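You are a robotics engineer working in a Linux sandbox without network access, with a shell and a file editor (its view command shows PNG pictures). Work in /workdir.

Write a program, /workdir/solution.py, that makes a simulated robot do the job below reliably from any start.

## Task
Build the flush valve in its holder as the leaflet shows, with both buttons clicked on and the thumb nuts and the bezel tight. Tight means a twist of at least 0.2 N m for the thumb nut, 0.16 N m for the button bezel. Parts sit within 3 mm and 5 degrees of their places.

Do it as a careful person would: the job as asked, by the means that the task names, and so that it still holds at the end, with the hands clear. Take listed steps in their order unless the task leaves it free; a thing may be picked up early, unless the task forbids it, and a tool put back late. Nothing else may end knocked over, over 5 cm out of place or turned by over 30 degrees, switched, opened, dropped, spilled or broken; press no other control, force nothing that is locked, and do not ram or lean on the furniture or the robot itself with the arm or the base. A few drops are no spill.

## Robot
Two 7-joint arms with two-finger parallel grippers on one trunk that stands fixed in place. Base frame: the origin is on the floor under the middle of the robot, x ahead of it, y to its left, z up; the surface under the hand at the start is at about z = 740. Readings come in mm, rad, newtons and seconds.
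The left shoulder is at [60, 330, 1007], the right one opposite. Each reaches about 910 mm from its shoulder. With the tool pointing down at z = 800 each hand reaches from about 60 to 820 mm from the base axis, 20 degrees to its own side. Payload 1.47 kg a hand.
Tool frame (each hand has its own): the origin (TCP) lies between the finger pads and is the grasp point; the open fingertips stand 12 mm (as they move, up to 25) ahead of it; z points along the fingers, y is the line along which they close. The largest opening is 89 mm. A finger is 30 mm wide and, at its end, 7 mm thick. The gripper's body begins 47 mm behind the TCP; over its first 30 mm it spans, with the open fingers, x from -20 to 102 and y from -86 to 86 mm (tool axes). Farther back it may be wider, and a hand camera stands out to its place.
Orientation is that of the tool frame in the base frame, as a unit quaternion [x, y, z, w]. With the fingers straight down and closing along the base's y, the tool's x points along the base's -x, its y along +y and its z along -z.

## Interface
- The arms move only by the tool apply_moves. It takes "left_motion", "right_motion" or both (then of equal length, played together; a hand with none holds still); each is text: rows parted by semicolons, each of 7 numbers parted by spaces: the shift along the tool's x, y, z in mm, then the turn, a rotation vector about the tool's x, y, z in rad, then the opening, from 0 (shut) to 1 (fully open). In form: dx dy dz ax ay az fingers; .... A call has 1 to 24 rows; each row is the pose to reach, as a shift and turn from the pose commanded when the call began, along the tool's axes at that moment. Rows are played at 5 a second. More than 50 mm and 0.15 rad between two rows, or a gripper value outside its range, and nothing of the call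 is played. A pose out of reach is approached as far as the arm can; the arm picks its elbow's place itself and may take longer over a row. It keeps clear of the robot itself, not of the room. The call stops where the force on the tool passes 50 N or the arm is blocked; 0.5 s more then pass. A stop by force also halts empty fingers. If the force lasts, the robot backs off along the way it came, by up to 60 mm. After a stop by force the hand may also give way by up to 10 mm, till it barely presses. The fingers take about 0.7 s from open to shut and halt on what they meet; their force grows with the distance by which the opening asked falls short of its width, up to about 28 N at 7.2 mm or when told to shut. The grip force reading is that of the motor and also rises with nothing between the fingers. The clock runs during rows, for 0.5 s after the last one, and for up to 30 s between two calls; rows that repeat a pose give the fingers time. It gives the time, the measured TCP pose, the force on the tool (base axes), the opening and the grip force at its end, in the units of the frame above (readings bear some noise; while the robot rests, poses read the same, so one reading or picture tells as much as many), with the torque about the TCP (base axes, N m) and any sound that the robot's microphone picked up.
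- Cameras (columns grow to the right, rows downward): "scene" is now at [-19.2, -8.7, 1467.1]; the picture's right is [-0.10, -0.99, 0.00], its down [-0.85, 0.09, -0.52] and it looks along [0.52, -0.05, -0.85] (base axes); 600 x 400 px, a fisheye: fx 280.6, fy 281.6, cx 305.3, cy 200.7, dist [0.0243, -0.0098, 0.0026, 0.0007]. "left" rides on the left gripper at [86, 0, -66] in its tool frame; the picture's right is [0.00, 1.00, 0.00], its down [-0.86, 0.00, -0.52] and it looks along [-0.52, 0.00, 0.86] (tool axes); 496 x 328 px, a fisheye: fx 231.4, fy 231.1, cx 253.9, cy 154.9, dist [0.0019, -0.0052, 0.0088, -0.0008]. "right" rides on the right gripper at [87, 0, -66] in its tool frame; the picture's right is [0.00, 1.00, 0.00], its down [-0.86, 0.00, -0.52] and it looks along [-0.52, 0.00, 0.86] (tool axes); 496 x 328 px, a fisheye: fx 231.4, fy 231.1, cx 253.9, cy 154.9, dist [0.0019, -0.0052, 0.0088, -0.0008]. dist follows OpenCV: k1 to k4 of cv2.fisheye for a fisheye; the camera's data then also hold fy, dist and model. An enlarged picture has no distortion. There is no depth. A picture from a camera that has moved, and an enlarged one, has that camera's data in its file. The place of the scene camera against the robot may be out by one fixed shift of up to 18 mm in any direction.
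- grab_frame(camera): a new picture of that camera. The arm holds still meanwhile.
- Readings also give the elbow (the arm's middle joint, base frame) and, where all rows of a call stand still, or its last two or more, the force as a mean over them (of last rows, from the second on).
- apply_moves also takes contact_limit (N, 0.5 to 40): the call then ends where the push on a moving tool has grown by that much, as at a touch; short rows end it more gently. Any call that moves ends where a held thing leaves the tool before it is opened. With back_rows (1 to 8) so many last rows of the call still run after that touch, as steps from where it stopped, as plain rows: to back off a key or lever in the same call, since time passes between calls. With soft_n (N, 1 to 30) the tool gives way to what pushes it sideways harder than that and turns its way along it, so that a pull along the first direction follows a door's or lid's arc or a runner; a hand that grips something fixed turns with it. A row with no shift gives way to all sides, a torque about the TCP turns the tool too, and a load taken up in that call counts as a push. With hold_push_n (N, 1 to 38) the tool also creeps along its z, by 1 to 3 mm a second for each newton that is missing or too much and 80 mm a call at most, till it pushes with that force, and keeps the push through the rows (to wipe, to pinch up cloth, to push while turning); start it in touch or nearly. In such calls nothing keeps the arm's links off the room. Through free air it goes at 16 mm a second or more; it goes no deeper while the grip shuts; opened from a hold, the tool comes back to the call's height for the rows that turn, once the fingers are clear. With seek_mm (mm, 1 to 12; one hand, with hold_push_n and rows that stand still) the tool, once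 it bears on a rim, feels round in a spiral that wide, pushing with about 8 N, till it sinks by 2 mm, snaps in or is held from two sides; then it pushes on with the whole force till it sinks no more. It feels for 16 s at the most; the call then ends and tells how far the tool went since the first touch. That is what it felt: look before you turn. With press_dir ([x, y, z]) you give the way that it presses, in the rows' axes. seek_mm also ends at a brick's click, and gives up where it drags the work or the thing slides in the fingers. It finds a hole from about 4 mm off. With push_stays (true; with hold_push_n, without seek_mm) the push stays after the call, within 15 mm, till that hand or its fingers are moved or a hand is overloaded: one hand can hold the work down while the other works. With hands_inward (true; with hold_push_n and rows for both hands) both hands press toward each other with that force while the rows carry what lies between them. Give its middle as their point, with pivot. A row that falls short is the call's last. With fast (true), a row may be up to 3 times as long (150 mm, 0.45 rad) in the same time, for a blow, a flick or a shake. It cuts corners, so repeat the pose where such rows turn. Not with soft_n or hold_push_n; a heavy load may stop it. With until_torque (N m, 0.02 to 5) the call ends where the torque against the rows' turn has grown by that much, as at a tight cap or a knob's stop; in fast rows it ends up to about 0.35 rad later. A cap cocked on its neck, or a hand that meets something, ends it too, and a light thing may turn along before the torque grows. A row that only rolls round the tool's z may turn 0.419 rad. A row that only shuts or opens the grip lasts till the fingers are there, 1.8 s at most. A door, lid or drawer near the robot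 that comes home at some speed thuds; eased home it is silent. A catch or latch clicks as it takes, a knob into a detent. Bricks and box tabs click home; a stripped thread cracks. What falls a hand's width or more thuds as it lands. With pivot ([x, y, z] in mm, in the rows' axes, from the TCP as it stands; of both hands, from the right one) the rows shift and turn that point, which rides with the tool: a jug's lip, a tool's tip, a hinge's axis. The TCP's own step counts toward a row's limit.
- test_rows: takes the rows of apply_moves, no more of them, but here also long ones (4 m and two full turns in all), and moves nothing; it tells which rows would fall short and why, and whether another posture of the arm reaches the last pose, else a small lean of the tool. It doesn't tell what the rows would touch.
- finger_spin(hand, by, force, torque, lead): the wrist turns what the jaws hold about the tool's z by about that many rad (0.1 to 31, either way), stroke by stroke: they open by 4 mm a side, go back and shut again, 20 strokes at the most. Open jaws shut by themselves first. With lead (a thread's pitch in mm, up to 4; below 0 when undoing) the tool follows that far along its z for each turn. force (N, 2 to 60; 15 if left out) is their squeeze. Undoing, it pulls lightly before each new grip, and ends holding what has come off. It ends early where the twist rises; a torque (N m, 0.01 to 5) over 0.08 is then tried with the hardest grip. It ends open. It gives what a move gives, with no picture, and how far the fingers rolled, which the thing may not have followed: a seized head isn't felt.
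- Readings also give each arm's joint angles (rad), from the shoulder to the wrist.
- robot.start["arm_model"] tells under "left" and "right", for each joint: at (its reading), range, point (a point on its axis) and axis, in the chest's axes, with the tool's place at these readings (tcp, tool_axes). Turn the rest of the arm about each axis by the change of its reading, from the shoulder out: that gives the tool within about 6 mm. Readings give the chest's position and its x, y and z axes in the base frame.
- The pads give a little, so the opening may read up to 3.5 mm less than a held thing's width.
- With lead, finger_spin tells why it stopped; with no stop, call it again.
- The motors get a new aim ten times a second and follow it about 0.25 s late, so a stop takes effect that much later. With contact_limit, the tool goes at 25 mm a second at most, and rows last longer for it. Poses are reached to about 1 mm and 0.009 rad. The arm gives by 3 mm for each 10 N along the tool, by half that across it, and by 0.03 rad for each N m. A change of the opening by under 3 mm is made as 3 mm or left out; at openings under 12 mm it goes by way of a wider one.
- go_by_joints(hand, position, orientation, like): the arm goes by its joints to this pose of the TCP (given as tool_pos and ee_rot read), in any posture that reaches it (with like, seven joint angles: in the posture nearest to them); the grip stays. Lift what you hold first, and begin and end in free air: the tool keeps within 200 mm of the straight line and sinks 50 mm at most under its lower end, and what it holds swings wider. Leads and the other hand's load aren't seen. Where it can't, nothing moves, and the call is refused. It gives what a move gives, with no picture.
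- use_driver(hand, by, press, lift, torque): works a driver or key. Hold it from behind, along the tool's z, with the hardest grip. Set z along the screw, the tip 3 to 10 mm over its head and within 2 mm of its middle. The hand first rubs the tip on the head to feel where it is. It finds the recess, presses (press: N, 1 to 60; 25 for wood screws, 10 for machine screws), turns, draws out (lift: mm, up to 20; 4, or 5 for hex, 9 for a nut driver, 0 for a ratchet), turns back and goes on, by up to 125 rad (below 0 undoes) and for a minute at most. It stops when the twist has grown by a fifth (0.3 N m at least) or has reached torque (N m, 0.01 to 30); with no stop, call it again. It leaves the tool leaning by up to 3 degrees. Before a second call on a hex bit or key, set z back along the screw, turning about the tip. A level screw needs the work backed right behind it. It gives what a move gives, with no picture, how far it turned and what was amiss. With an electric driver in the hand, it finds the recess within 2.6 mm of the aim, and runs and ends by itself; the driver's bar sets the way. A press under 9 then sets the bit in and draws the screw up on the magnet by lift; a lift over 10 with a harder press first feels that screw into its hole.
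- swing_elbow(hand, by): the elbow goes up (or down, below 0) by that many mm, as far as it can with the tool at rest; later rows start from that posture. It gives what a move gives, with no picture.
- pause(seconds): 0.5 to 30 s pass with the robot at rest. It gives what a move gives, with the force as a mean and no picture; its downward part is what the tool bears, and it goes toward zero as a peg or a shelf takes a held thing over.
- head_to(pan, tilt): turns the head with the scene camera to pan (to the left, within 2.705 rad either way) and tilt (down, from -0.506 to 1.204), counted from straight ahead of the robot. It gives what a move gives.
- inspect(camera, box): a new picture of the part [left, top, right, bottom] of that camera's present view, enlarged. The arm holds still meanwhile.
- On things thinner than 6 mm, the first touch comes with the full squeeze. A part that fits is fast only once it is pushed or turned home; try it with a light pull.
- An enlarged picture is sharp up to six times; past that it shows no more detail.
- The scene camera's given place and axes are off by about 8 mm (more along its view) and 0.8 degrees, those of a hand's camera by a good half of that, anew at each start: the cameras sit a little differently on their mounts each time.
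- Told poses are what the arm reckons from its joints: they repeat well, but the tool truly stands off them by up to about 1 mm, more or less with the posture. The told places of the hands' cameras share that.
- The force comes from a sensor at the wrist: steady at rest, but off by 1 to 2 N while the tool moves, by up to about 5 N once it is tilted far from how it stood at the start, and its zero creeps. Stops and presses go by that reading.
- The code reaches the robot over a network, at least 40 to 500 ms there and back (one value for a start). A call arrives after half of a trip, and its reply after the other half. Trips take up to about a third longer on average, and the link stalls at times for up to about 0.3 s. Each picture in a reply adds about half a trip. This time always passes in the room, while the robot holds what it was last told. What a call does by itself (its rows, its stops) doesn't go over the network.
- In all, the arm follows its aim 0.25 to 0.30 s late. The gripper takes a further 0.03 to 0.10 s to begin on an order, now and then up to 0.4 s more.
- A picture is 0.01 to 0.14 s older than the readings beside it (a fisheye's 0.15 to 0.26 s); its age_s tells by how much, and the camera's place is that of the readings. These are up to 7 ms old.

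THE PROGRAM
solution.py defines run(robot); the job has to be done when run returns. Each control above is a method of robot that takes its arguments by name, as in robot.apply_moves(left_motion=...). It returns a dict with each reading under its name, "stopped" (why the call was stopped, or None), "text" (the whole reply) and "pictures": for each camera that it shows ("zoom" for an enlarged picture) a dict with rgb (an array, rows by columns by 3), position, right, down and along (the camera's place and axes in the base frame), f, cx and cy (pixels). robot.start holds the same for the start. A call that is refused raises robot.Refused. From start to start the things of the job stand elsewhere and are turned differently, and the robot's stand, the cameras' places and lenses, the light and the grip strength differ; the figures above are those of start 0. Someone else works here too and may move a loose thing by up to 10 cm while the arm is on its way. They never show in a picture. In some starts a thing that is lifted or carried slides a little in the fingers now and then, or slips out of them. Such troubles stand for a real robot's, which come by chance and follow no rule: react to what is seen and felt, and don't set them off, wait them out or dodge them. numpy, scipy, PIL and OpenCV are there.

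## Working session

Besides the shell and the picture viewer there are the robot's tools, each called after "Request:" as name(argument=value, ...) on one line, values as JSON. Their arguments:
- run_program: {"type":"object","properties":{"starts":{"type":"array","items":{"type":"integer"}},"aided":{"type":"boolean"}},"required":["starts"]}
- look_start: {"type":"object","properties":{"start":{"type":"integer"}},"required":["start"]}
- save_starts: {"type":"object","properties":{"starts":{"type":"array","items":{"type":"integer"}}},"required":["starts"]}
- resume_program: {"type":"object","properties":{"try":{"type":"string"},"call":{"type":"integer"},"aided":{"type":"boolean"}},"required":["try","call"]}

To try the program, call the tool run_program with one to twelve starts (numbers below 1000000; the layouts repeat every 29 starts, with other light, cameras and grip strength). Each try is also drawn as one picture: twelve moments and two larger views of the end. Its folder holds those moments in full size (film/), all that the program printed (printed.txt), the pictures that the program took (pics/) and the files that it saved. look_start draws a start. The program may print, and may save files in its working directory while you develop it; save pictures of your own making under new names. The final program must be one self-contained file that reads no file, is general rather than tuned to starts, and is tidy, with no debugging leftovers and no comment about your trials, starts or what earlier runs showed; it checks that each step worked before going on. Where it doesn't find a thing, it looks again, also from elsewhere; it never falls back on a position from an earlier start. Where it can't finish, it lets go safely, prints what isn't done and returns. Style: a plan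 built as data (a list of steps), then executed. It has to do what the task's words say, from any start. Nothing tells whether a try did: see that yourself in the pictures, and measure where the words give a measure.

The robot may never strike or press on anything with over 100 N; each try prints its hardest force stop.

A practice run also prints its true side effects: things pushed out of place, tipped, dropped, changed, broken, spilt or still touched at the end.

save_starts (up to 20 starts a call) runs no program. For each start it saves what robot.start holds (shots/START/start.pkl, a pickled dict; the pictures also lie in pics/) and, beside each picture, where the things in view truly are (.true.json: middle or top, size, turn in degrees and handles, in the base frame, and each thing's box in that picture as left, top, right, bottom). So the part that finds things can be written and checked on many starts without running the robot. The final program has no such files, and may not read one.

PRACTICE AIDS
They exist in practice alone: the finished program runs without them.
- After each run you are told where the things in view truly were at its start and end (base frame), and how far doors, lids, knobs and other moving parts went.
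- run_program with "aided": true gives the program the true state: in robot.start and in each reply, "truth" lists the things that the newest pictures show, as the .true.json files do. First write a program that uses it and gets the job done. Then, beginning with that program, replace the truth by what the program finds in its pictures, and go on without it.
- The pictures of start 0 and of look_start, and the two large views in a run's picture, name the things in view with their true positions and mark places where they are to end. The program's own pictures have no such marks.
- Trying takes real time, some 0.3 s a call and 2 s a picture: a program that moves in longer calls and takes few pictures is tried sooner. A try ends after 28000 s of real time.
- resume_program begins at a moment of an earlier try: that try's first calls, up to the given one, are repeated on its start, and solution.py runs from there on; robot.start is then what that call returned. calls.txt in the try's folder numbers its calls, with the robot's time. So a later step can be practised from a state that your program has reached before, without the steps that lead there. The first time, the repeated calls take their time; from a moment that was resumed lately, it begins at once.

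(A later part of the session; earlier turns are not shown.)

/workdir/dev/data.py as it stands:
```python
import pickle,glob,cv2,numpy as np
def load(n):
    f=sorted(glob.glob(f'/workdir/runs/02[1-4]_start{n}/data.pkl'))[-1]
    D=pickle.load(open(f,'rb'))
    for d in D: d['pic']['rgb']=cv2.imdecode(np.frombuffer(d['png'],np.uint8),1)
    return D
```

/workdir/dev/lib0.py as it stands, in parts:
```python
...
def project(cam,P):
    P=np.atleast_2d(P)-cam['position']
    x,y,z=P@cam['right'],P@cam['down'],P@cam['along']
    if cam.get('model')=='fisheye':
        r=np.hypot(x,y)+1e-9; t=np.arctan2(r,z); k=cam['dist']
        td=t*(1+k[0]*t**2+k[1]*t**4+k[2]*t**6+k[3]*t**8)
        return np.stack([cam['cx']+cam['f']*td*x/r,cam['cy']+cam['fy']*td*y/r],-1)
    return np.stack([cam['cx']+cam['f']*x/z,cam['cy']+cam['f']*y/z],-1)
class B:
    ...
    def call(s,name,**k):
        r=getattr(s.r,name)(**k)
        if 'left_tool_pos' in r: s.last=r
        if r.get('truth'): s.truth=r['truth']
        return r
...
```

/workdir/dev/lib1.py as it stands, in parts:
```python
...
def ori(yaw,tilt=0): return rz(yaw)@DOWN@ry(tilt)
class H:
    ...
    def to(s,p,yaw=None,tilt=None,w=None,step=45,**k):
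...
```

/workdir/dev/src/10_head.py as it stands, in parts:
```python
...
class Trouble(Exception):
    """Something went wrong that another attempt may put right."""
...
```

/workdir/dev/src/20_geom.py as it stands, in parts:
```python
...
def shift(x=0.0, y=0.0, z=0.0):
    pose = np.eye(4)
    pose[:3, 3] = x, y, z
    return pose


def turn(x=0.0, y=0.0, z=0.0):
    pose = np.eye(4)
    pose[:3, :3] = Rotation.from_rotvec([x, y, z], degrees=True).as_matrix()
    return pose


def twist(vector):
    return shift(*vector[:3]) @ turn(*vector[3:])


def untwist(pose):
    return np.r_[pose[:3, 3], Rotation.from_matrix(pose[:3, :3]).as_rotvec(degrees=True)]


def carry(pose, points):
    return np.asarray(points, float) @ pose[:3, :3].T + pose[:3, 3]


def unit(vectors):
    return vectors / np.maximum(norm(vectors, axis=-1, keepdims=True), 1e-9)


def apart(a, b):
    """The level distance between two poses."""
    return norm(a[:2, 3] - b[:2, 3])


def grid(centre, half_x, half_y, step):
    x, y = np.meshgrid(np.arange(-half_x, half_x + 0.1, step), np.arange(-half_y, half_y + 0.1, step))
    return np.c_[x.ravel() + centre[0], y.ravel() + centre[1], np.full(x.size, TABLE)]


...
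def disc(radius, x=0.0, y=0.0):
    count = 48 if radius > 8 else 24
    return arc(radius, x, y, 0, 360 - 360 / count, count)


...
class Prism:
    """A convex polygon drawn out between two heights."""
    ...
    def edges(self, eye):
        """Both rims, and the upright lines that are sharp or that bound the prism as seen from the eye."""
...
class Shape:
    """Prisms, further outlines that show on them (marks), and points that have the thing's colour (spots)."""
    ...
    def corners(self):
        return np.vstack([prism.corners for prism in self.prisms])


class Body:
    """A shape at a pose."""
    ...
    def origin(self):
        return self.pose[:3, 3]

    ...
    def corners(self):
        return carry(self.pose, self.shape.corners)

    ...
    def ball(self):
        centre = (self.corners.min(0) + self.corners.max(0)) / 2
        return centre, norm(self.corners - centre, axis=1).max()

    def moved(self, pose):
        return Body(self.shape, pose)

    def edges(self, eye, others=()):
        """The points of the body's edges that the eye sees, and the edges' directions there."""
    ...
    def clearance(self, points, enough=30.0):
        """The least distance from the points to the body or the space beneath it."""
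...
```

View /tmp/t.png

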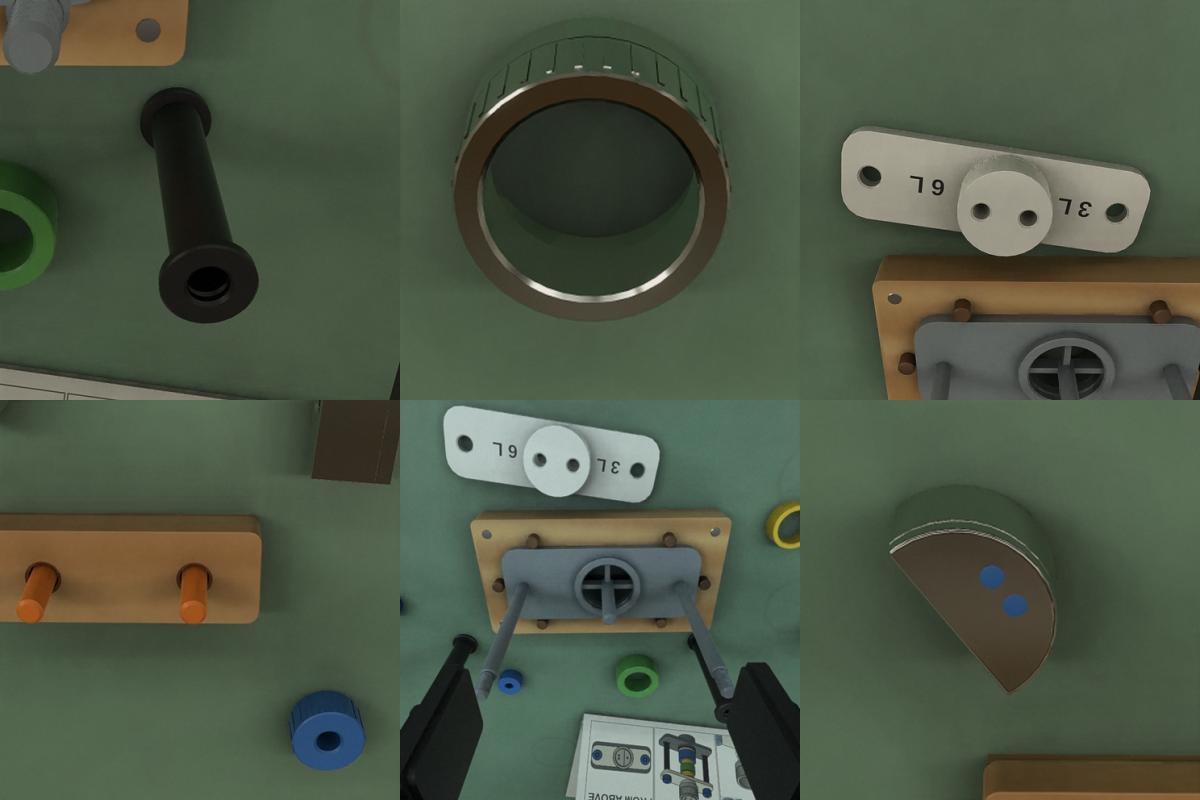

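```bash
cd /workdir/dev/src
cat > 40_vision.py <<'EOF'

# ---------------------------------------------------------------- seeing

# Ranges of redness, blueness and lightness (logarithmic), each measured against the table top.
COLOURS = {
    'table': ((-0.08, 0.08), (-0.1, 0.1), (-1.0, 0.6)),
    'red': ((0.7, 2.0), (-0.9, -0.15), (-1.5, 0.5)),
    'orange': ((0.62, 1.5), (-2.5, -0.7), (-1.5, 0.7)),
    'wood': ((0.3, 0.85), (-1.0, -0.25), (-0.8, 0.8)),
    'yellow': ((0.15, 0.6), (-2.5, -0.42), (-0.8, 0.9)),
    'green': ((-0.6, -0.09), (-0.8, -0.08), (-0.8, 0.6)),
    'blue': ((-0.8, 0.05), (0.3, 1.5), (-1.0, 0.7)),
    'white': ((0.08, 0.34), (-0.18, 0.25), (-0.1, 2.0)),
    'black': ((0.0, 0.4), (-0.2, 0.3), (-3.0, -0.2)),
    'chrome': ((0.07, 0.6), (-0.4, 0.9), (-1.3, 2.0)),
}
ON_TABLE = (6, 6, 0, 0, 0, 12)
REACHES = (4, 2.5, 1.5, 1.0, 0.7)


def camera_pose(picture):
    pose = shift(*picture['position'])
    pose[:3, :3] = Rotation.from_matrix(np.c_[picture['right'], picture['down'], picture['along']]).as_matrix()
    return pose


def mosaic(pictures):
    """Joins enlarged pictures that one camera took from one pose."""
    focal = max(picture['f'] for picture in pictures)
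    spans = np.array([[(np.array(corner) - (picture['cx'], picture['cy'])) / picture['f'] * focal
                       for corner in ((0, 0), picture['rgb'].shape[1::-1])] for picture in pictures])
    first = spans[:, 0].min(0)
    size = tuple(int(n) for n in spans[:, 1].max(0) - first)
    total, weight = np.zeros((*size[::-1], 3), np.float32), np.full(size[::-1], 1e-6, np.float32)
    for picture, span in zip(pictures, spans):
        warp = np.c_[np.eye(2) * focal / picture['f'], span[0] - first]
        inner = np.pad(np.ones(np.array(picture['rgb'].shape[:2]) - 4, np.uint8), 2)
        share = cv2.warpAffine(cv2.distanceTransform(inner, cv2.DIST_L1, 3), warp, size)
        total += cv2.warpAffine(picture['rgb'], warp, size, flags=cv2.INTER_CUBIC) * share[..., None]
        weight += share
    return dict(pictures[0], rgb=np.uint8(total / weight[..., None] + 0.5), f=focal, cx=-first[0], cy=-first[1])


class View:
    """An undistorted picture with its camera's pose; `screens` are bodies known to stand in the way."""

    def __init__(self, picture, error=np.eye(4), screens=()):
        self.rgb, self.focal = picture['rgb'], picture['f']
        self.centre = np.array([picture['cx'], picture['cy']])
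        self.size = np.array(self.rgb.shape[1::-1])
        self.told = camera_pose(picture)
        self.camera = self.told @ error
        self.screens = list(screens)
        self.image = cv2.GaussianBlur(np.float32(self.rgb), (0, 0), 0.8)

    @property
    def eye(self):
        return self.camera[:3, 3]

    def project(self, points):
        seen = (points - self.eye) @ self.camera[:3, :3]
        return self.centre + self.focal * seen[..., :2] / np.maximum(seen[..., 2:], 1.0)

    def scale(self, point):
        """Pixels to a millimetre at a point."""
        return self.focal / max((point - self.eye) @ self.camera[:3, 2], 1.0)

    def inside(self, pixels, border=3):
        return ((pixels >= border) & (pixels <= self.size - 1 - border)).all(-1)

    def sample(self, layer, pixels):
        column, row = np.moveaxis(np.clip(np.rint(pixels), 0, self.size - 1).astype(int), -1, 0)
        return layer[row, column]

    def across(self, points, directions):
        """The pixels of points on edges, and the unit normals of those edges in the picture."""
        pixels = self.project(points)
        return pixels, unit(self.project(points + 0.05 * directions) - pixels)[..., ::-1] * [1, -1]

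    @cached_property
    def tints(self):
        light = np.log(self.image + 4)
        red, green, blue = np.moveaxis(light, -1, 0)
        tints = np.dstack([red - green, blue - (red + green) / 2, light.mean(-1)])
        some = tints[::3, ::3].reshape(-1, 3)
        some = some[(some[:, 0] < -0.04) & (some[:, 1] < 0.05) & (some[:, 2] > 3.3)]
        return tints - (np.median(some, 0) if len(some) > 100 else np.array([-0.14, -0.17, 4.7]))

    def coloured(self, colour):
        low, high = np.transpose(COLOURS[colour])
        return cv2.inRange(self.tints, low, high) > 0

    def silhouettes(self, bodies):
        mask = np.zeros(self.size[::-1], np.uint8)
        for body in bodies:
            for prism in body.shape.prisms:
                pixels = np.clip(self.project(carry(body.pose, prism.corners)), -1e4, 1e4)
                cv2.fillConvexPoly(mask, cv2.convexHull(np.int32(np.rint(pixels))), 1)
        return cv2.dilate(mask, np.ones((3, 3))) > 0

    @cached_property
    def grain(self):
        """The usual colour step between neighbouring pixels where there is no edge."""
        return max(float(np.median(norm(self.image[::4, 1:] - self.image[::4, :-1], axis=-1))), 0.6)

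    @lru_cache(maxsize=4)
    def flow(self, blur):
        """The direction of nearby edges, as cosine and sine of twice their normal's angle."""
        dx, dy = (cv2.Sobel(self.image, -1, *order) / 8 for order in ((1, 0), (0, 1)))
        xx, yy, xy = (cv2.GaussianBlur((a * b).sum(-1), (0, 0), blur) for a, b in ((dx, dx), (dy, dy), (dx, dy)))
        return np.dstack([xx - yy, 2 * xy]) / (xx + yy + (2.5 * self.grain) ** 2)[..., None]

    def match(self, body, others, reach):
        """Looks for the body's edges within `reach` of where they should show.

        Gives the edge points, the way in which each is seen to lie off, by how much, and how clearly.
        """
        points, directions = body.edges(self.eye, [*self.screens, *others])
        pixels, normals = self.across(points, directions)
        keep = self.inside(pixels)
        points, pixels, normals = points[keep], pixels[keep], normals[keep]
        if not len(points):
            return points, points, np.zeros(0), np.zeros(0)
        span = max(reach * self.scale(body.ball[0]), 1.5)
        offsets = np.arange(-np.ceil(span) - 1, np.ceil(span) + 1.1, 0.5)
        line = pixels[:, None] + offsets[:, None] * normals[:, None]
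        along = (normals[:, ::-1] * [1, -1])[:, None]
        profile = sum(cv2.remap(self.image, np.float32(line + k * along), None, cv2.INTER_CUBIC,
                                borderMode=cv2.BORDER_REPLICATE) for k in (-1.5, 0, 1.5)) / 3
        steps, offsets = norm(profile[:, 2:] - profile[:, :-2], axis=-1), offsets[1:-1]
        peaks = np.zeros(steps.shape, bool)
        peaks[:, 1:-1] = (steps[:, 1:-1] >= steps[:, :-2]) & (steps[:, 1:-1] > steps[:, 2:])
        best = np.argmax(peaks * steps * np.exp(-(offsets / span) ** 2), 1).clip(1, len(offsets) - 2)
        each = np.arange(len(best))
        before, at, after = (steps[each, best + k] for k in (-1, 0, 1))
        found = offsets[best] + 0.25 * np.clip((before - after) / np.minimum(before - 2 * at + after, -1e-6), -2, 2)
        clear = peaks[each, best] * np.clip(at / self.grain / 3 - 0.6, 0, 1)
        seen = (points - self.eye) @ self.camera[:3, :3]
        ways = np.c_[normals, -(normals * seen[:, :2]).sum(1) / seen[:, 2]] @ self.camera[:3, :3].T
        return points, ways, found * seen[:, 2] / self.focal, clear

    def support(self, body, others=()):
        """The share of the body's visible edges that the picture bears out."""
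        points, _, misses, clear = self.match(body, others, 0.8)
        close = np.abs(misses) < max(0.6, 1.0 / self.scale(body.ball[0]))
        return float((clear * close).sum() / max(len(points), 12))


def levers(points, ways, frame):
    """How far each point moves along its way for a small twist about a frame."""
    axes = frame[:3, :3]
    return np.c_[ways @ axes, np.radians(np.cross(points - frame[:3, 3], ways) @ axes)]


def trust(misses, clear, reach):
    """Weights that discount stray edges, and allow for neighbouring points erring together."""
    weights = clear / (1 + (3 * misses / reach) ** 2)
    return weights / 0.12 ** 2 * min(1.0, 25 / max(len(misses), 1))


def improve(guess, slack, terms):
    """One Gauss-Newton step; `slack` tells how far each unknown may stray from zero."""
    normal = np.diag(1 / np.maximum(slack, 1e-4) ** 2)
    pull = -normal @ guess
    for jacobian, misses, weights in terms:
        normal = normal + jacobian.T @ (jacobian * weights[:, None])
        pull = pull + jacobian.T @ (misses * weights)
    return guess + np.linalg.solve(normal, pull)


def fit(view, body, slack=ON_TABLE, others=(), frame=None, reaches=REACHES):
    """Moves a body, by a twist about the frame, until its edges lie on those of the picture."""
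    frame = shift(*body.origin) if frame is None else frame
    guess, fitted = np.zeros(6), body
    for reach in reaches:
        points, ways, misses, clear = view.match(fitted, others, reach)
        jacobian, stepped = levers(points, ways, frame), guess
        for _ in range(3):
            left = misses - jacobian @ (stepped - guess)
            stepped = improve(stepped, np.array(slack, float), [(jacobian, left, trust(left, clear, reach))])
        guess = stepped
        fitted = body.moved(frame @ twist(guess) @ inv(frame) @ body.pose)
    return fitted


def calibrate(views, holder, holder_slack, camera_slack):
    """Finds how a camera truly sits on its mount from its views of the holder; corrects the views."""
    slack = np.r_[camera_slack, holder_slack, np.tile([0.3, 0.3, 0.3, 0.05, 0.05, 0.05], len(views))]
    guess, fitted = np.zeros(len(slack)), holder
    for view in views:
        view.camera = view.told
    # Each view is first fitted alone, since the told camera may be off by more than the edges' spacing.
    cameras = []
    for view in views:
        rough = find(view, HOLDER, grid(holder.origin, 45, 45, 3), yaws=[0], like=holder.pose, least=0.0)
        if not rough:
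            raise Trouble('the holder does not show where it should')
        alone = fit(view, rough[0], (9, 9, 9, 2, 2, 2), reaches=(6, 5, 4, 3, 2, 1.5, 1))
        cameras.append(holder.pose @ inv(alone.pose) @ view.told)
    matches = []
    for view, camera in zip(views, cameras):
        view.camera = camera
        matches.append(view.match(holder, (), 0.8))
        if view.support(holder) < 0.4:
            raise Trouble('the holder does not look as it should')
    for _ in range(6):
        fitted, terms = holder.pose @ twist(guess[6:12]), []
        for k, (view, camera, (points, ways, misses, clear)) in enumerate(zip(views, cameras, matches)):
            own = slice(12 + 6 * k, 18 + 6 * k)
            view.camera = view.told @ twist(guess[:6]) @ twist(guess[own])
            expected = carry(camera @ inv(view.camera) @ fitted @ inv(holder.pose), points)
            jacobian = np.zeros((len(points), len(guess)))
            jacobian[:, :6] = jacobian[:, own] = -levers(points, ways, camera)
            jacobian[:, 6:12] = levers(points, ways, holder.pose)
            terms.append((jacobian, misses - ((expected - points) * ways).sum(1), trust(misses, clear, 0.8)))
        guess = improve(guess, slack, terms)
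    return twist(guess[:6]), holder.moved(holder.pose @ twist(guess[6:12]))


def find(view, shape, places, others=(), count=1, like=np.eye(4), yaws=None, least=0.45):
    """Looks for up to `count` things of one shape at the places, resting as the pose `like` does."""
    taken = view.silhouettes([*view.screens, *others])
    layer = np.where(taken, np.nan, view.coloured(shape.colour)).astype(np.float32)
    rest = np.eye(4)
    rest[:3, :3] = like[:3, :3]
    rest[2, 3] = -carry(rest, shape.corners)[:, 2].min()
    places = places[view.inside(view.project(places), -40)]
    if yaws is None:
        yaws = np.arange(0, shape.period, min(15, 300 / np.ptp(shape.corners[:, 1]) * 2)) if shape.period else [0]
    tried = []
    for yaw in yaws:
        lying = turn(z=yaw) @ rest
        share = colour_share(view, layer, places[:, None] + carry(lying, shape.spots))
        likely, share = places[share > 0.65], share[share > 0.65]
        cells = np.unique(likely[:, :2] // 60, axis=0, return_inverse=True)[1].ravel()
        for cell in range(cells.max(initial=-1) + 1):
            group = likely[cells == cell]
            scores = edge_scores(view, Body(shape, shift(*group.mean(0)) @ lying), group - group.mean(0), taken)
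            scores *= share[cells == cell]
            tried.append((scores.max(), Body(shape, shift(*group[scores.argmax()]) @ lying)))
    tried.sort(key=lambda pair: -pair[0])
    rated, seeds = [], []
    for score, body in tried:
        if score > 0.2 and len(seeds) < 2 * count + 4 and not any(alike(body, seed) for seed in seeds):
            seeds.append(body)
            body = fit(view, body, others=others)
            share = colour_share(view, layer, carry(body.pose, shape.spots)[None])[0]
            rated.append((view.support(body, others) * share, body))
    found = []
    for rating, body in sorted(rated, key=lambda pair: -pair[0]):
        if rating > least and len(found) < count and not any(overlap(body, other) for other in [*found, *others]):
            body.rating = rating
            found.append(body)
    return found


def colour_share(view, layer, spots):
    """For each row of spots, the share that has the right colour; zero where too few of them show."""
    pixels = view.project(spots)
    values = np.where(view.inside(pixels), view.sample(layer, pixels), np.nan)
    shown = np.isfinite(values).sum(1)
    return np.nansum(values, 1) / np.maximum(shown, 1) * (shown >= 0.5 * spots.shape[1])


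def edge_scores(view, body, offsets, taken):
    """How well the picture's edges run along the body's own when it is moved by each offset."""
    points, directions = body.edges(view.eye)
    every = len(points) // 70 + 1
    pixels, normals = view.across(points[::every] + offsets[:, None], directions[::every])
    flow = view.sample(view.flow(round(float(np.clip(1.2 * view.scale(body.origin), 1, 6)))), pixels)
    agree = flow[..., 0] * (normals[..., 0] ** 2 - normals[..., 1] ** 2) + flow[..., 1] * 2 * normals.prod(-1)
    shown = view.inside(pixels) & ~view.sample(taken, pixels)
    return (agree * shown).sum(1) / np.maximum(shown.sum(1), 0.7 * shown.shape[1])


def alike(a, b):
    return apart(a.pose, b.pose) < 9 and (a.pose[:3, :3] * b.pose[:3, :3]).sum() > 2.8


def overlap(a, b):
    if {a.shape, b.shape} == {ROD, RACK}:
        return False
    return min(a.clearance(b.ball[0][None]), b.clearance(a.ball[0][None]),
               a.clearance(b.corners) + 4, b.clearance(a.corners) + 4) < 0

EOF
cat > ../env.py <<'EOF'
import glob,sys,time
sys.path.insert(0,'/workdir/dev')
for _f in sorted(glob.glob('/workdir/dev/src/*.py')): exec(compile(open(_f).read(),_f,'exec'))
np.set_printoptions(precision=2,suppress=True,linewidth=170)
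def draw(view,bodies,scale=1.0,others=(),col=(255,0,255),im=None):
    if im is None: im=cv2.resize(view.rgb,None,fx=scale,fy=scale,interpolation=cv2.INTER_CUBIC)
    for b in bodies:
        P,_=b.edges(view.eye,[*view.screens,*[o for o in others if o is not b]])
        for u,v in (view.project(P)+.5)*scale-.5:
            u,v=int(round(u)),int(round(v))
            if 0<=u<im.shape[1]-1 and 0<=v<im.shape[0]-1: im[v:v+1+(scale>1.5),u:u+1+(scale>1.5)]=col
    return im
def show(ims,cols=None,size=None,name='/tmp/t.png'):
    if size: ims=[cv2.resize(i,None,fx=size/max(i.shape[:2]),fy=size/max(i.shape[:2]),interpolation=cv2.INTER_AREA) for i in ims]
    H=max(i.shape[0] for i in ims); W=max(i.shape[1] for i in ims); cols=cols or len(ims)
    ims=[np.pad(i,((0,H-i.shape[0]),(0,W-i.shape[1]),(0,0))) for i in ims]
    while len(ims)%cols: ims.append(ims[0]*0)
    cv2.imwrite(name,np.vstack([np.hstack(ims[i:i+cols]) for i in range(0,len(ims),cols)])[...,::-1])
def quat_pose(p,R):
    T=shift(*p); T[:3,:3]=R; return T
def yaw_of(T): return np.degrees(np.arctan2(T[1,0],T[0,0]))
STARTS=(1,2,3,5,7,9,10,12,13,16,17,18)
def all_truth(D):
    T={}
    for d in D:
        for t in d['truth']: T[(t['name'],tuple(t['centre']))]=t
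    return list(T.values())
def holder_xy(T): return np.mean([t['centre'][:2] for t in T if 'rod' in t['name']],0)+[30,285]
EOF
cat > /tmp/t1.py <<'EOF'
exec(open('/workdir/dev/env.py').read())
from data import load
for n in STARTS:
    D=load(n); T=all_truth(D); C=holder_xy(T); t0=time.time()
    v=View(mosaic([d['pic'] for d in D if d['tag']=='tile']))
    H=find(v,HOLDER,grid((580,0),330,400,5),least=0.2)
    print(n,v.size,round(v.focal),'grain %.2f'%v.grain,[(h.origin[:2]-C,round(yaw_of(h.pose),1),round(h.rating,2)) for h in H],'%.1fs'%(time.time()-t0))
    if n==1: show([draw(v,H)],size=1400)
EOF
cd /workdir; python3 /tmp/t1.py
```

```text
1 [2051 1311] 1089 grain 0.73 [(array([-2.05,  9.25]), np.float64(-0.2), np.float64(0.69))] 6.4s
2 [2051 1311] 1089 grain 0.60 [(array([-15.04,   0.57]), np.float64(-0.1), np.float64(0.49))] 6.4s
3 [2051 1311] 1089 grain 0.60 [(array([-10.87,  -1.4 ]), np.float64(-0.3), np.float64(0.7))] 4.7s
5 [2051 1311] 1089 grain 0.60 [(array([7.73, 5.64]), np.float64(-0.4), np.float64(0.68))] 5.9s
7 [2051 1311] 1089 grain 0.60 [(array([-29.67, -15.1 ]), np.float64(-179.0), np.float64(0.44))] 6.5s
9 [1837  768] 933 grain 0.90 [(array([-3.39,  7.93]), np.float64(-179.9), np.float64(0.55))] 26.0s
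10 [2051 1311] 1089 grain 0.63 [(array([0.11, 4.91]), np.float64(-0.4), np.float64(0.48))] 5.0s
12 [2051 1311] 1089 grain 0.82 [(array([ 4.79, -9.13]), np.float64(0.2), np.float64(0.5))] 10.9s
13 [2051 1311] 1089 grain 0.83 [(array([-15.43,  14.98]), np.float64(-179.8), np.float64(0.42))] 6.3s
16 [2051 1311] 1089 grain 0.93 [(array([-20.37, -10.47]), np.float64(0.5), np.float64(0.48))] 4.5s
17 [1837  768] 933 grain 1.18 [(array([-15.66,  -1.84]), np.float64(179.0), np.float64(0.62))] 6.8s
18 [1837  768] 933 grain 0.61 [(array([ -3.7 , -15.77]), np.float64(-0.0), np.float64(0.65))] 3.9s
```

```bash
cd /workdir; cat > dev/src/35_gripper.py <<'EOF'

def tip_of(opening):
    """How far the fingertips stand ahead of the tool's origin."""
    return np.sqrt(55 ** 2 - (opening / 2 - 8.9) ** 2) - 30


@lru_cache(maxsize=None)
def gripper_shape(opening):
    """The gripper, its camera and the wrist, in the tool's frame."""
    tip, pad = tip_of(opening), opening / 2
    elbow_y, elbow_z = 53.4 + 0.35 * opening, tip - 71 - 0.12 * opening
    prisms = [Prism(box(-20, 20, -50, 50), -75, -47), Prism(box(-28, 28, -50, 50), -110, -75),
              Prism(box(-37, 37, -52, 52), -185, -110), Prism(disc(48)[::4], -290, -185),
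              Prism(box(-55, -28, -15, 15), -123, -87), Prism(box(74, 108, -13, 13), -101, -66),
              Prism(box(55, 80, -6, 6), -115, -84), Prism(box(28, 55, -6, 6), -135, -102)]
    for side in ENDS:
        prisms += [Prism(box(-15, 15, side * pad, side * (pad + 7)), tip - 10, tip),
                   Prism(box(-15, 15, side * pad, side * (pad + 14)), tip - 40, tip - 10),
                   Prism(box(-14, 14, side * (pad + 2), side * (pad + 22)), tip - 55, tip - 38)]
        for share in (0.33, 0.67, 1.0):
            y, z = pad + 17 + share * (elbow_y - pad - 17), tip - 38 + share * (elbow_z + 8 - tip + 38)
            prisms.append(Prism(box(-9, 9, side * (y - 20), side * y), z - 22, z))
    return Shape('gripper', prisms)

EOF
cat > /tmp/t2.py <<'EOF'
exec(open('/workdir/dev/env.py').read())
from data import load
import pickle
out={}; ims=[]
for n in STARTS:
    D=load(n); T=all_truth(D); C=holder_xy(T)
    for hand in('left','right'):
        t0=time.time()
        V=[View(d['pic'],screens=[Body(gripper_shape(round(d['w'])),quat_pose(*d['pose']))]) for d in D if d['tag']=='holder' and d['cam']==hand]
        try: E,H=calibrate(V,Body(HOLDER,shift(C[0]+8,C[1]-9,TABLE)),(30,30,0.5,0.05,0.05,3),(5,5,5,.6,.6,.6))
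        except Trouble as e: print(n,hand,e); continue
        out[n,hand]=(E,H.pose)
        print(n,hand,'E',untwist(E),'H',untwist(H.pose)-[*C,TABLE,0,0,0],'sup',np.array([v.support(H) for v in V]),'flip',np.array([v.support(H.moved(H.pose@turn(z=180))) for v in V]),'%.1fs'%(time.time()-t0))
        if n==1 and hand=='left': ims=[draw(v,[H]+v.screens[:0],1.4) for v in V[:2]]; ims[0]=draw(V[0],V[0].screens,1.4,im=ims[0],col=(255,255,0))
pickle.dump(out,open('/tmp/cal.pkl','wb')); show(ims)
EOF
python3 /tmp/t2.py
```

```text
1 left the holder does not show where it should
1 right the holder does not show where it should
2 left the holder does not show where it should
2 right the holder does not show where it should
3 left the holder does not show where it should
3 right the holder does not show where it should
5 left the holder does not show where it should
5 right the holder does not show where it should
7 left the holder does not show where it should
7 right the holder does not show where it should
9 left the holder does not show where it should
9 right the holder does not show where it should
10 left the holder does not show where it should
10 right the holder does not show where it should
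12 left the holder does not show where it should
12 right the holder does not show where it should
13 left the holder does not show where it should
13 right the holder does not show where it should
16 left the holder does not show where it should
16 right the holder does not show where it should
17 left the holder does not show where it should
17 right the holder does not show where it should
18 left the holder does not show where it should
18 right the holder does not show where it shouldTraceback (most recent call last):
  File "/tmp/t2.py", line 15, in <module>
    pickle.dump(out,open('/tmp/cal.pkl','wb')); show(ims)
                                                ~~~~^^^^^
  File "<string>", line 15, in show
ValueError: max() iterable argument is empty
```

```bash
cd /workdir; cat > dev/src/35_gripper.py <<'EOF'

def tip_of(opening):
    """How far the fingertips stand ahead of the tool's origin."""
    return np.sqrt(55 ** 2 - (opening / 2 - 8.9) ** 2) - 30


@lru_cache(maxsize=None)
def fingers(opening):
    """Both fingers with their links, in the tool's frame."""
    tip, pad = tip_of(opening), opening / 2
    elbow_y, elbow_z = 53.4 + 0.35 * opening, tip - 71 - 0.12 * opening
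    prisms = []
    for side in ENDS:
        prisms += [Prism(box(-15, 15, side * pad, side * (pad + 7)), tip - 10, tip),
                   Prism(box(-15, 15, side * pad, side * (pad + 14)), tip - 40, tip - 10),
                   Prism(box(-14, 14, side * (pad + 2), side * (pad + 22)), tip - 55, tip - 38)]
        for share in (0.33, 0.67, 1.0):
            y, z = pad + 17 + share * (elbow_y - pad - 17), tip - 38 + share * (elbow_z + 46 - tip)
            prisms.append(Prism(box(-9, 9, side * (y - 20), side * y), z - 22, z))
    return Shape('fingers', prisms)


HAND_BODY = [Prism(box(-20, 20, -50, 50), -75, -47), Prism(box(-28, 28, -50, 50), -110, -75),
             Prism(box(-37, 37, -52, 52), -185, -110), Prism(disc(48)[::4], -290, -185),
             Prism(box(-55, -28, -15, 15), -123, -87), Prism(box(74, 108, -13, 13), -101, -66),
             Prism(box(55, 80, -6, 6), -115, -84), Prism(box(28, 55, -6, 6), -135, -102)]

EOF
sed -i 's/gripper_shape/fingers/' /tmp/t2.py; python3 /tmp/t2.py
```

```text
1 left E [-0.73  2.44 -0.68 -0.15  0.42  0.26] H [-0.78  0.23 -0.02  0.07  0.05 -0.09] sup [0.76 0.76 0.76] flip [0.77 0.76 0.74] 0.5s
1 right E [ 0.75 -6.64 -2.8  -0.06  0.73  0.35] H [ 0.24 -0.67  0.01  0.01  0.    0.12] sup [0.78 0.75 0.72] flip [0.76 0.73 0.73] 0.5s
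2 left E [ 0.38  3.25 -8.98  0.03 -0.16 -0.12] H [-0.33 -0.5  -0.09  0.   -0.01 -0.23] sup [0.76 0.76 0.77] flip [0.76 0.75 0.77] 0.5s
2 right E [ 0.1  -2.26  4.41  0.28  0.08  0.06] H [-3.27 -4.35  0.05 -0.    0.   -0.19] sup [0.8  0.8  0.81] flip [0.77 0.77 0.78] 0.6s
3 left E [ 0.73  4.96  1.62 -0.12  0.19  0.12] H [-0.19 -0.38 -0.01 -0.    0.01  0.28] sup [0.75 0.73 0.73] flip [0.74 0.73 0.72] 0.5s
3 right E [ 4.73 -0.37  8.34  0.04  0.15  0.  ] H [ 0.02 -0.01  0.07  0.03 -0.    0.28] sup [0.79 0.77 0.76] flip [0.77 0.75 0.76] 0.5s
5 left E [-0.39 -4.46  7.28 -0.62  0.06  0.05] H [-1.12 -0.13  0.09 -0.    0.01  0.22] sup [0.83 0.83 0.84] flip [0.81 0.81 0.81] 0.5s
5 right E [ 3.56  3.85 -5.99  0.78  0.12 -0.18] H [-0.89  0.31 -0.07  0.03  0.09  0.14] sup [0.78 0.79 0.75] flip [0.77 0.77 0.76] 0.5s
7 left E [ 0.45 -1.2  -2.33  0.3   0.14  0.08] H [ 0.27  0.2  -0.01  0.08 -0.01  0.42] sup [0.75 0.75 0.74] flip [0.74 0.74 0.72] 0.5s
7 right E [-0.1  -2.74 -3.99 -0.06  0.08 -0.18] H [ 0.87 -1.03 -0.02  0.06 -0.04  0.08] sup [0.76 0.74 0.73] flip [0.75 0.73 0.72] 0.5s
9 left E [-4.94  2.34  0.49 -0.35 -0.35 -0.21] H [ 0.58 -0.51 -0.01 -0.05 -0.07 -0.6 ] sup [0.79 0.76 0.73] flip [0.77 0.74 0.73] 0.5s
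9 right E [ 2.06 -2.66  1.99  0.2  -0.27 -0.23] H [ 0.21 -0.36  0.03 -0.01 -0.11  0.34] sup [0.78 0.68 0.76] flip [0.77 0.68 0.78] 0.5s
10 left E [  3.66  -0.33 -10.97  -0.17   0.56   0.21] H [-0.11 -0.75 -0.09 -0.06  0.01  0.11] sup [0.77 0.73 0.75] flip [0.77 0.72 0.75] 0.5s
10 right E [ 0.79  1.36 -7.76  0.09 -0.15 -0.12] H [-0.81 -0.28 -0.07 -0.05  0.06 -0.01] sup [0.77 0.75 0.76] flip [0.75 0.73 0.74] 0.5s
12 left E [-0.8   1.5  -4.88 -0.06  0.06  0.01] H [ 0.25 -1.15 -0.05 -0.04 -0.07 -0.43] sup [0.79 0.78 0.75] flip [0.77 0.77 0.74] 0.6s
12 right E [ 2.73 -1.79  5.1  -0.08  0.12  0.02] H [ 0.08 -0.29  0.05  0.01 -0.02  0.39] sup [0.77 0.75 0.75] flip [0.76 0.73 0.73] 0.6s
13 left E [  0.3    0.67 -14.36  -0.02  -0.04   0.05] H [ 0.23 -0.1  -0.13 -0.01 -0.06  0.02] sup [0.78 0.76 0.78] flip [0.77 0.77 0.75] 0.5s
13 right E [-0.09 -0.06  0.69  0.25 -0.6  -0.35] H [ 2.13  1.09  0.01  0.   -0.   -0.26] sup [0.82 0.82 0.82] flip [0.79 0.8  0.8 ] 0.5s
16 left E [-0.63 -5.7  -4.48  0.12  0.33  0.23] H [ 0.19  0.21 -0.01  0.03 -0.03 -0.22] sup [0.78 0.73 0.74] flip [0.78 0.73 0.72] 0.5s
16 right E [-0.75  0.19 -1.27 -0.34 -0.39 -0.02] H [ 0.04  0.17 -0.01  0.06 -0.02  0.21] sup [0.78 0.79 0.75] flip [0.76 0.77 0.74] 0.5s
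17 left E [-3.07 -1.95 -3.24  0.09 -0.34 -0.1 ] H [ 0.1   0.36 -0.02  0.01 -0.02 -0.14] sup [0.77 0.76 0.75] flip [0.76 0.74 0.72] 0.5s
17 right E [-2.18  1.87 -1.43  0.16  0.03  0.07] H [-0.14 -0.06 -0.02  0.02  0.02 -0.4 ] sup [0.79 0.79 0.76] flip [0.77 0.74 0.74] 0.6s
18 left E [ -1.98  -0.38 -11.58   0.13  -0.24  -0.08] H [ 0.33 -0.08 -0.1   0.02 -0.04 -0.15] sup [0.79 0.78 0.78] flip [0.77 0.76 0.76] 0.5s
18 right E [ 0.79 -1.32  0.69  0.16  0.21  0.13] H [ 0.25  0.1   0.01  0.02 -0.03  0.16] sup [0.81 0.79 0.76] flip [0.78 0.75 0.74] 0.5s
```

View /tmp/t.png

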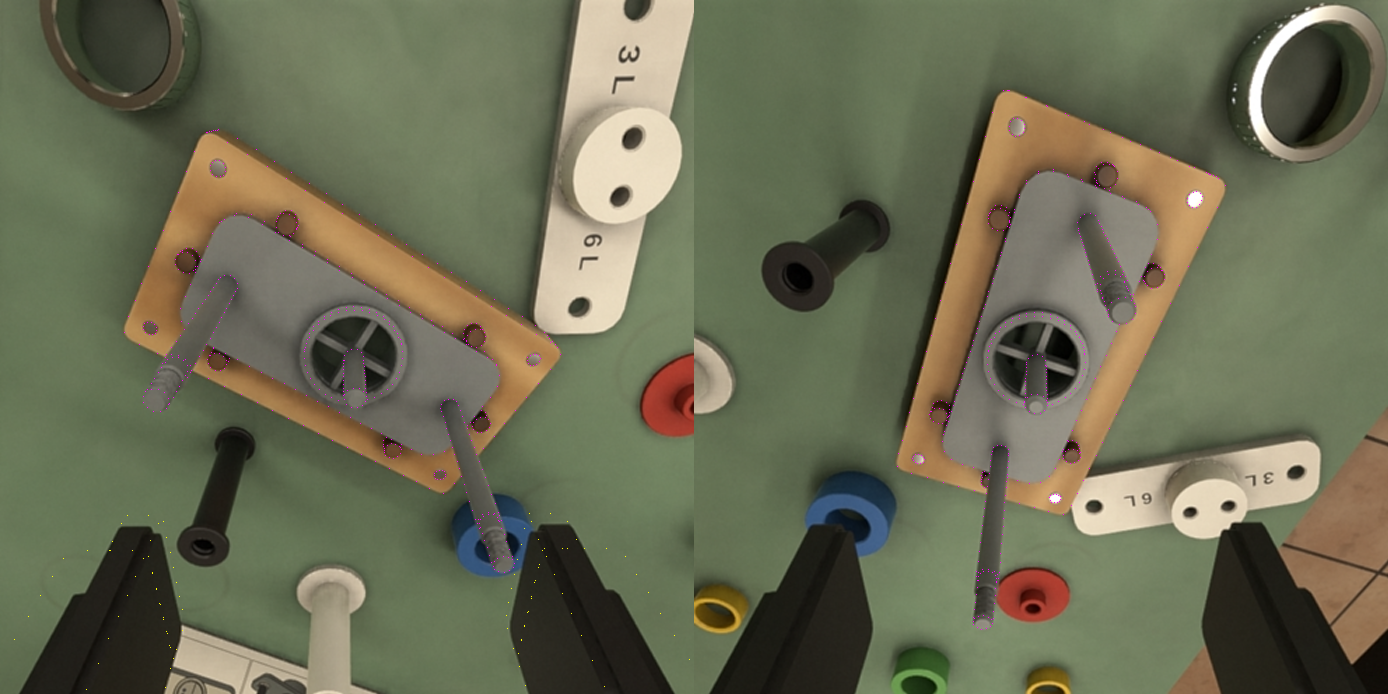

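```bash
cd /workdir; cat > /tmp/t3.py <<'EOF'
exec(open('/workdir/dev/env.py').read())
from data import load
import pickle
cal=pickle.load(open('/tmp/cal.pkl','rb'))
for n,hand in ((2,'right'),(13,'right'),(5,'left'),(1,'left'),(3,'right')):
    D=load(n); T=all_truth(D); C=holder_xy(T); E,Hp=cal[n,hand]
    for d in D:
        if d['tag']=='holder' and d['cam']==hand:
            v=View(d['pic'],E,[Body(fingers(round(d['w'])),quat_pose(*d['pose']))])
            b=fit(v,Body(HOLDER,Hp),(5,5,5,1,1,1),reaches=(6,5,4,3,2,1.5,1,.7))
            print(n,hand,d['pose'][0]-[*C,0],'yaw %.1f'%yaw_of(quat_pose(*d['pose'])),'age',d['pic'].get('age_s'),untwist(b.pose)-[*C,TABLE,0,0,0], untwist(inv(quat_pose(*d['pose']))@v.told))
EOF
python3 /tmp/t3.py; grep -n "" runs/022_start2/calls.txt | sed -n 44,58p
```

```text
2 right [-166.6 -198.2 1045.4] yaw 134.5 age 0.219 [-3.3  -4.33  0.08  0.   -0.   -0.18] [ 86.32  -0.4  -67.53 -24.49 -24.26  87.68]
2 right [-166.6 -198.2 1045.4] yaw 134.5 age 0.21 [-3.36 -4.46  0.18 -0.04  0.02 -0.21] [ 86.25  -0.33 -67.43 -24.48 -24.27  87.68]
2 right [-166.6 -198.2 1045.4] yaw 134.5 age 0.225 [-3.31 -4.4   0.14 -0.03  0.01 -0.21] [ 86.25  -0.33 -67.43 -24.48 -24.27  87.68]
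13 right [-151.9 -153.7 1040.4] yaw 135.9 age 0.209 [ 2.08  1.07 -0.06  0.   -0.01 -0.24] [ 86.63  -0.26 -67.69 -24.6  -24.34  87.51]
13 right [-151.9 -153.7 1040.4] yaw 136.0 age 0.188 [ 2.19  1.12  0.03  0.02 -0.03 -0.25] [ 86.71  -0.29 -67.6  -24.76 -24.3   87.54]
13 right [-151.9 -153.7 1040.4] yaw 136.0 age 0.207 [ 2.13  1.08  0.11  0.   -0.   -0.26] [ 86.71  -0.29 -67.6  -24.76 -24.3   87.54]
5 left [-137.6  118.1 1032.6] yaw -137.4 age 0.238 [-1.15 -0.15  0.12  0.    0.02  0.23] [ 86.63   0.47 -66.54 -24.47 -24.27  87.64]
5 left [-137.6  118.1 1032.6] yaw -137.4 age 0.22 [-1.14 -0.12  0.11  0.01  0.02  0.23] [ 86.63   0.47 -66.54 -24.48 -24.27  87.64]
5 left [-137.6  118.1 1032.6] yaw -137.4 age 0.225 [-1.13 -0.13  0.07 -0.01 -0.    0.22] [ 86.63   0.47 -66.54 -24.48 -24.27  87.64]
1 left [-24.8 -14.7 985.6] yaw -149.7 age 0.21 [-0.9   0.31 -0.09  0.11  0.12 -0.12] [ 86.01   0.49 -66.53 -24.39 -24.33  87.49]
1 left [ 10.5 -28.  985.3] yaw -70.3 age 0.205 [-0.91  0.22  0.04  0.08  0.09 -0.11] [ 86.49   0.71 -66.36 -24.39 -24.48  87.54]
1 left [ 29.1   5.3 984.6] yaw 10.0 age 0.224 [-0.83  0.5   0.02  0.16  0.08 -0.04] [ 86.29   0.61 -66.48 -24.41 -24.49  87.43]
3 right [-25.9  13.  983.6] yaw 149.9 age 0.207 [ 0.13  0.08  0.09  0.05 -0.01  0.28] [ 86.39  -0.42 -67.72 -24.34 -24.37  87.51]
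3 right [-15.    2.2 985.3] yaw 70.0 age 0.222 [-0.09  0.12  0.09  0.08 -0.01  0.28] [ 86.46  -0.44 -67.54 -24.39 -24.39  87.67]
3 right [  9.5 -22.9 985.2] yaw -10.0 age 0.217 [ 0.04 -0.    0.14  0.04  0.02  0.28] [ 86.66  -0.35 -67.6  -24.38 -24.47  87.58]
44:44 45.8 s pause
45:45 45.8 s inspect
46:46 46.7 s apply_moves
47:47 47.7 s pause
48:48 47.8 s inspect
49:49 48.6 s apply_moves
50:50 49.7 s pause
51:51 49.7 s inspect
52:52 50.5 s apply_moves
53:53 51.6 s pause
54:54 51.7 s inspect
55:55 52.5 s apply_moves
56:56 53.5 s pause
57:57 53.6 s inspect
58:58 54.4 s apply_moves
```

```bash
cd /workdir; head -16 runs/022_start5/calls.txt | tr '\n' ';'; cat > dev/e16.py <<'EOF'
def run(robot):
    b=B(robot); L,Rr=H(b,'left'),H(b,'right')
    print(b.call('pause',seconds=0.5)['text'])
    C=[595,95]
    r=L.to(np.array([*C,985])+ori(30)@[30,0,0],30); print(r['text'])
    r=L.to(np.array([*C,985])+ori(30)@[30,0,0],30); print(r['stopped']); L.show()
    r=b.call('test_rows',left_motion='0 0 -50 0 0 -2 0.5; 0 0 -50 0 0 -4 0.5; 0 0 -50 0 0 -6 0.5'); print({k:v for k,v in r.items() if k!='truth'})
    r=b.call('test_rows',left_motion='-300 0 0 0 0 0 0.5; -600 0 0 0 0 0 0.5'); print({k:v for k,v in r.items() if k!='truth'})
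    r=b.call('test_rows',left_motion='0 0 -20 0 0 0 0.5'); print({k:v for k,v in r.items() if k!='truth'})
    print(robot.start.get('arm_model'))
EOF
cat dev/lib0.py dev/lib1.py dev/e16.py > solution.py
```

```text
1 3.1 s apply_moves;2 4.3 s head_to;3 5.4 s pause;4 5.5 s grab_frame;5 5.6 s inspect;6 5.7 s inspect;7 5.9 s inspect;8 6.0 s inspect;9 6.1 s inspect;10 6.2 s inspect;11 8.2 s apply_moves;12 9.2 s pause;13 9.3 s inspect;14 10.2 s apply_moves;15 11.2 s pause;16 11.3 s inspect;
```

Request:
resume_program(try="022_start5", call=10)

```text
start 5: the program ran to its end; ended at 10 s after 6 calls; force stops 0; side effects: none; picture: runs/023_start5/film.png
truly, at the start (base frame, mm): valve seal middle [531.0, 480.0, 748.0], turned 168.0 degrees; overflow tube middle [494.0, 259.0, 789.0], turned -74.0 degrees; large float middle [413.0, 441.0, 753.0], turned 0.0 degrees; float collar middle [632.0, 472.0, 747.0], turned 88.0 degrees; small float middle [606.0, 348.0, 751.0], turned 124.0 degrees; float collar middle [759.0, 368.0, 747.0], turned 62.0 degrees; column spacer middle [506.0, -106.0, 790.0], turned -65.0 degrees; push rod middle [565.0, -166.0, 763.0], turned -90.0 degrees; column spacer middle [656.0, -251.0, 790.0], turned 121.0 degrees; push rod middle [565.0, -214.0, 763.0], turned -90.0 degrees; valve bridge middle [466.0, 55.0, 755.0], turned -62.0 degrees; thumb nut middle [831.0, -113.0, 747.0], turned -80.0 degrees; thumb nut middle [731.0, 215.0, 747.0], turned -119.0 degrees; small flush button middle [511.0, -266.0, 749.0], turned 20.0 degrees; large flush button middle [454.0, -235.0, 752.0], turned -82.0 degrees; button bezel middle [728.0, 12.0, 756.0], turned -116.0 degrees
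truly, at the end (base frame, mm): valve seal middle [531.0, 480.0, 748.0], turned 168.0 degrees; overflow tube middle [494.0, 259.0, 789.0], turned -74.0 degrees; large float middle [413.0, 441.0, 753.0], turned 0.0 degrees; float collar middle [632.0, 472.0, 747.0], turned 88.0 degrees; small float middle [606.0, 348.0, 751.0], turned 124.0 degrees; float collar middle [759.0, 368.0, 747.0], turned 62.0 degrees; column spacer middle [506.0, -106.0, 790.0], turned -65.0 degrees; push rod middle [565.0, -166.0, 763.0], turned -90.0 degrees; column spacer middle [656.0, -251.0, 790.0], turned 121.0 degrees; push rod middle [565.0, -214.0, 763.0], turned -90.0 degrees; valve bridge middle [466.0, 55.0, 755.0], turned -62.0 degrees; thumb nut middle [831.0, -113.0, 747.0], turned -80.0 degrees; thumb nut middle [731.0, 215.0, 747.0], turned -119.0 degrees; small flush button middle [511.0, -266.0, 749.0], turned 20.0 degrees; large flush button middle [454.0, -235.0, 752.0], turned -82.0 degrees; button bezel middle [728.0, 12.0, 756.0], turned -116.0 degrees
row 1: joint 7 at its end (1 is at the shoulder); short by 45.0 mm and 0.052 rad)']
{'stopped': None, 'text': 'left hand would fall short: row 1, 2 (row 1: joint 7 at its end (1 is at the shoulder); short by 50.0 mm and 1.99 rad; another posture of the arm reaches the last pose)', 'left hand would fall short': 'row 1, 2 (row 1: joint 7 at its end (1 is at the shoulder); short by 50.0 mm and 1.99 rad; another posture of the arm reaches the last pose)', 'pictures': {}}
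{'stopped': None, 'text': 'left hand would fall short: row 1, 2 (row 1: joint 7 at its end (1 is at the shoulder); short by 231.0 mm and 0.017 rad; no clear posture reaches the last pose from here)', 'left hand would fall short': 'row 1, 2 (row 1: joint 7 at its end (1 is at the shoulder); short by 231.0 mm and 0.017 rad; no clear posture reaches the last pose from here)', 'pictures': {}}
{'stopped': None, 'text': 'every row is in reach', 'every row is in reach': '', 'pictures': {}}
{'left': {'at': [-1.36415, -0.51033, 0.95871, 2.02371, 0.41504, 1.44112, 2.61293], 'range': [[-3.05433, 3.05433], [-2.02458, 2.05949], [-3.05433, 3.05433], [-0.05236, 3.15905], [-3.05433, 3.05433], [-1.65806, 3.10669], [-3.05433, 3.05433]], 'point': [[60.0, 330.0, 0.0], [60.0, 330.0, 0.0], [30.6, 189.9, 255.7], [78.1, 206.9, 270.4], [395.2, 355.6, 296.4], [395.2, 355.6, 296.4], [460.8, 393.8, 199.4]], 'axis': [[0.0, 0.0, -1.0], [-0.9787, 0.2052, 0.0], [0.1002, 0.478, -0.8726], [-0.4158, 0.8169, 0.3998], [-0.8567, -0.4994, 0.1295], [-0.5036, 0.8639, -0.0001], [0.0001, 0.0001, 1.0]], 'slides': [False, False, False, False, False, False, False], 'tcp': [460.8, 393.8, 49.6], 'tool_axes': [[-1.0, 0.0009, 0.0001], [0.0009, 1.0, -0.0001], [-0.0001, -0.0001, -1.0]]}, 'right': {'at': [0.20874, 0.05777, 0.28449, 1.78722, -0.01588, 1.29992, -2.64487], 'range': [[-3.05433, 3.05433], [-2.02458, 2.05949], [-3.05433, 3.05433], [-0.05236, 3.15905], [-3.05433, 3.05433], [-1.65806, 3.10669], [-3.05433, 3.05433]], 'point': [[60.0, -330.0, 0.0], [60.0, -330.0, 0.0], [76.6, -326.5, 292.5], [122.7, -301.7, 289.6], [431.6, -135.5, 272.3], [431.6, -135.5, 272.3], [498.3, -99.2, 175.2]], 'axis': [[0.0, 0.0, 1.0], [-0.2072, 0.9783, 0.0], [0.0566, 0.012, 0.9983], [-0.473, 0.8809, 0.0162], [0.8466, 0.4595, -0.2685], [-0.4768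, 0.879, 0.001], [-0.0013, 0.0004, -1.0]], 'slides': [False, False, False, False, False, False, False], 'tcp': [498.1, -99.1, 25.4], 'tool_axes': [[-1.0, -0.0003, 0.0013], [-0.0003, 1.0, 0.0004], [-0.0013, 0.0004, -1.0]]}}
```

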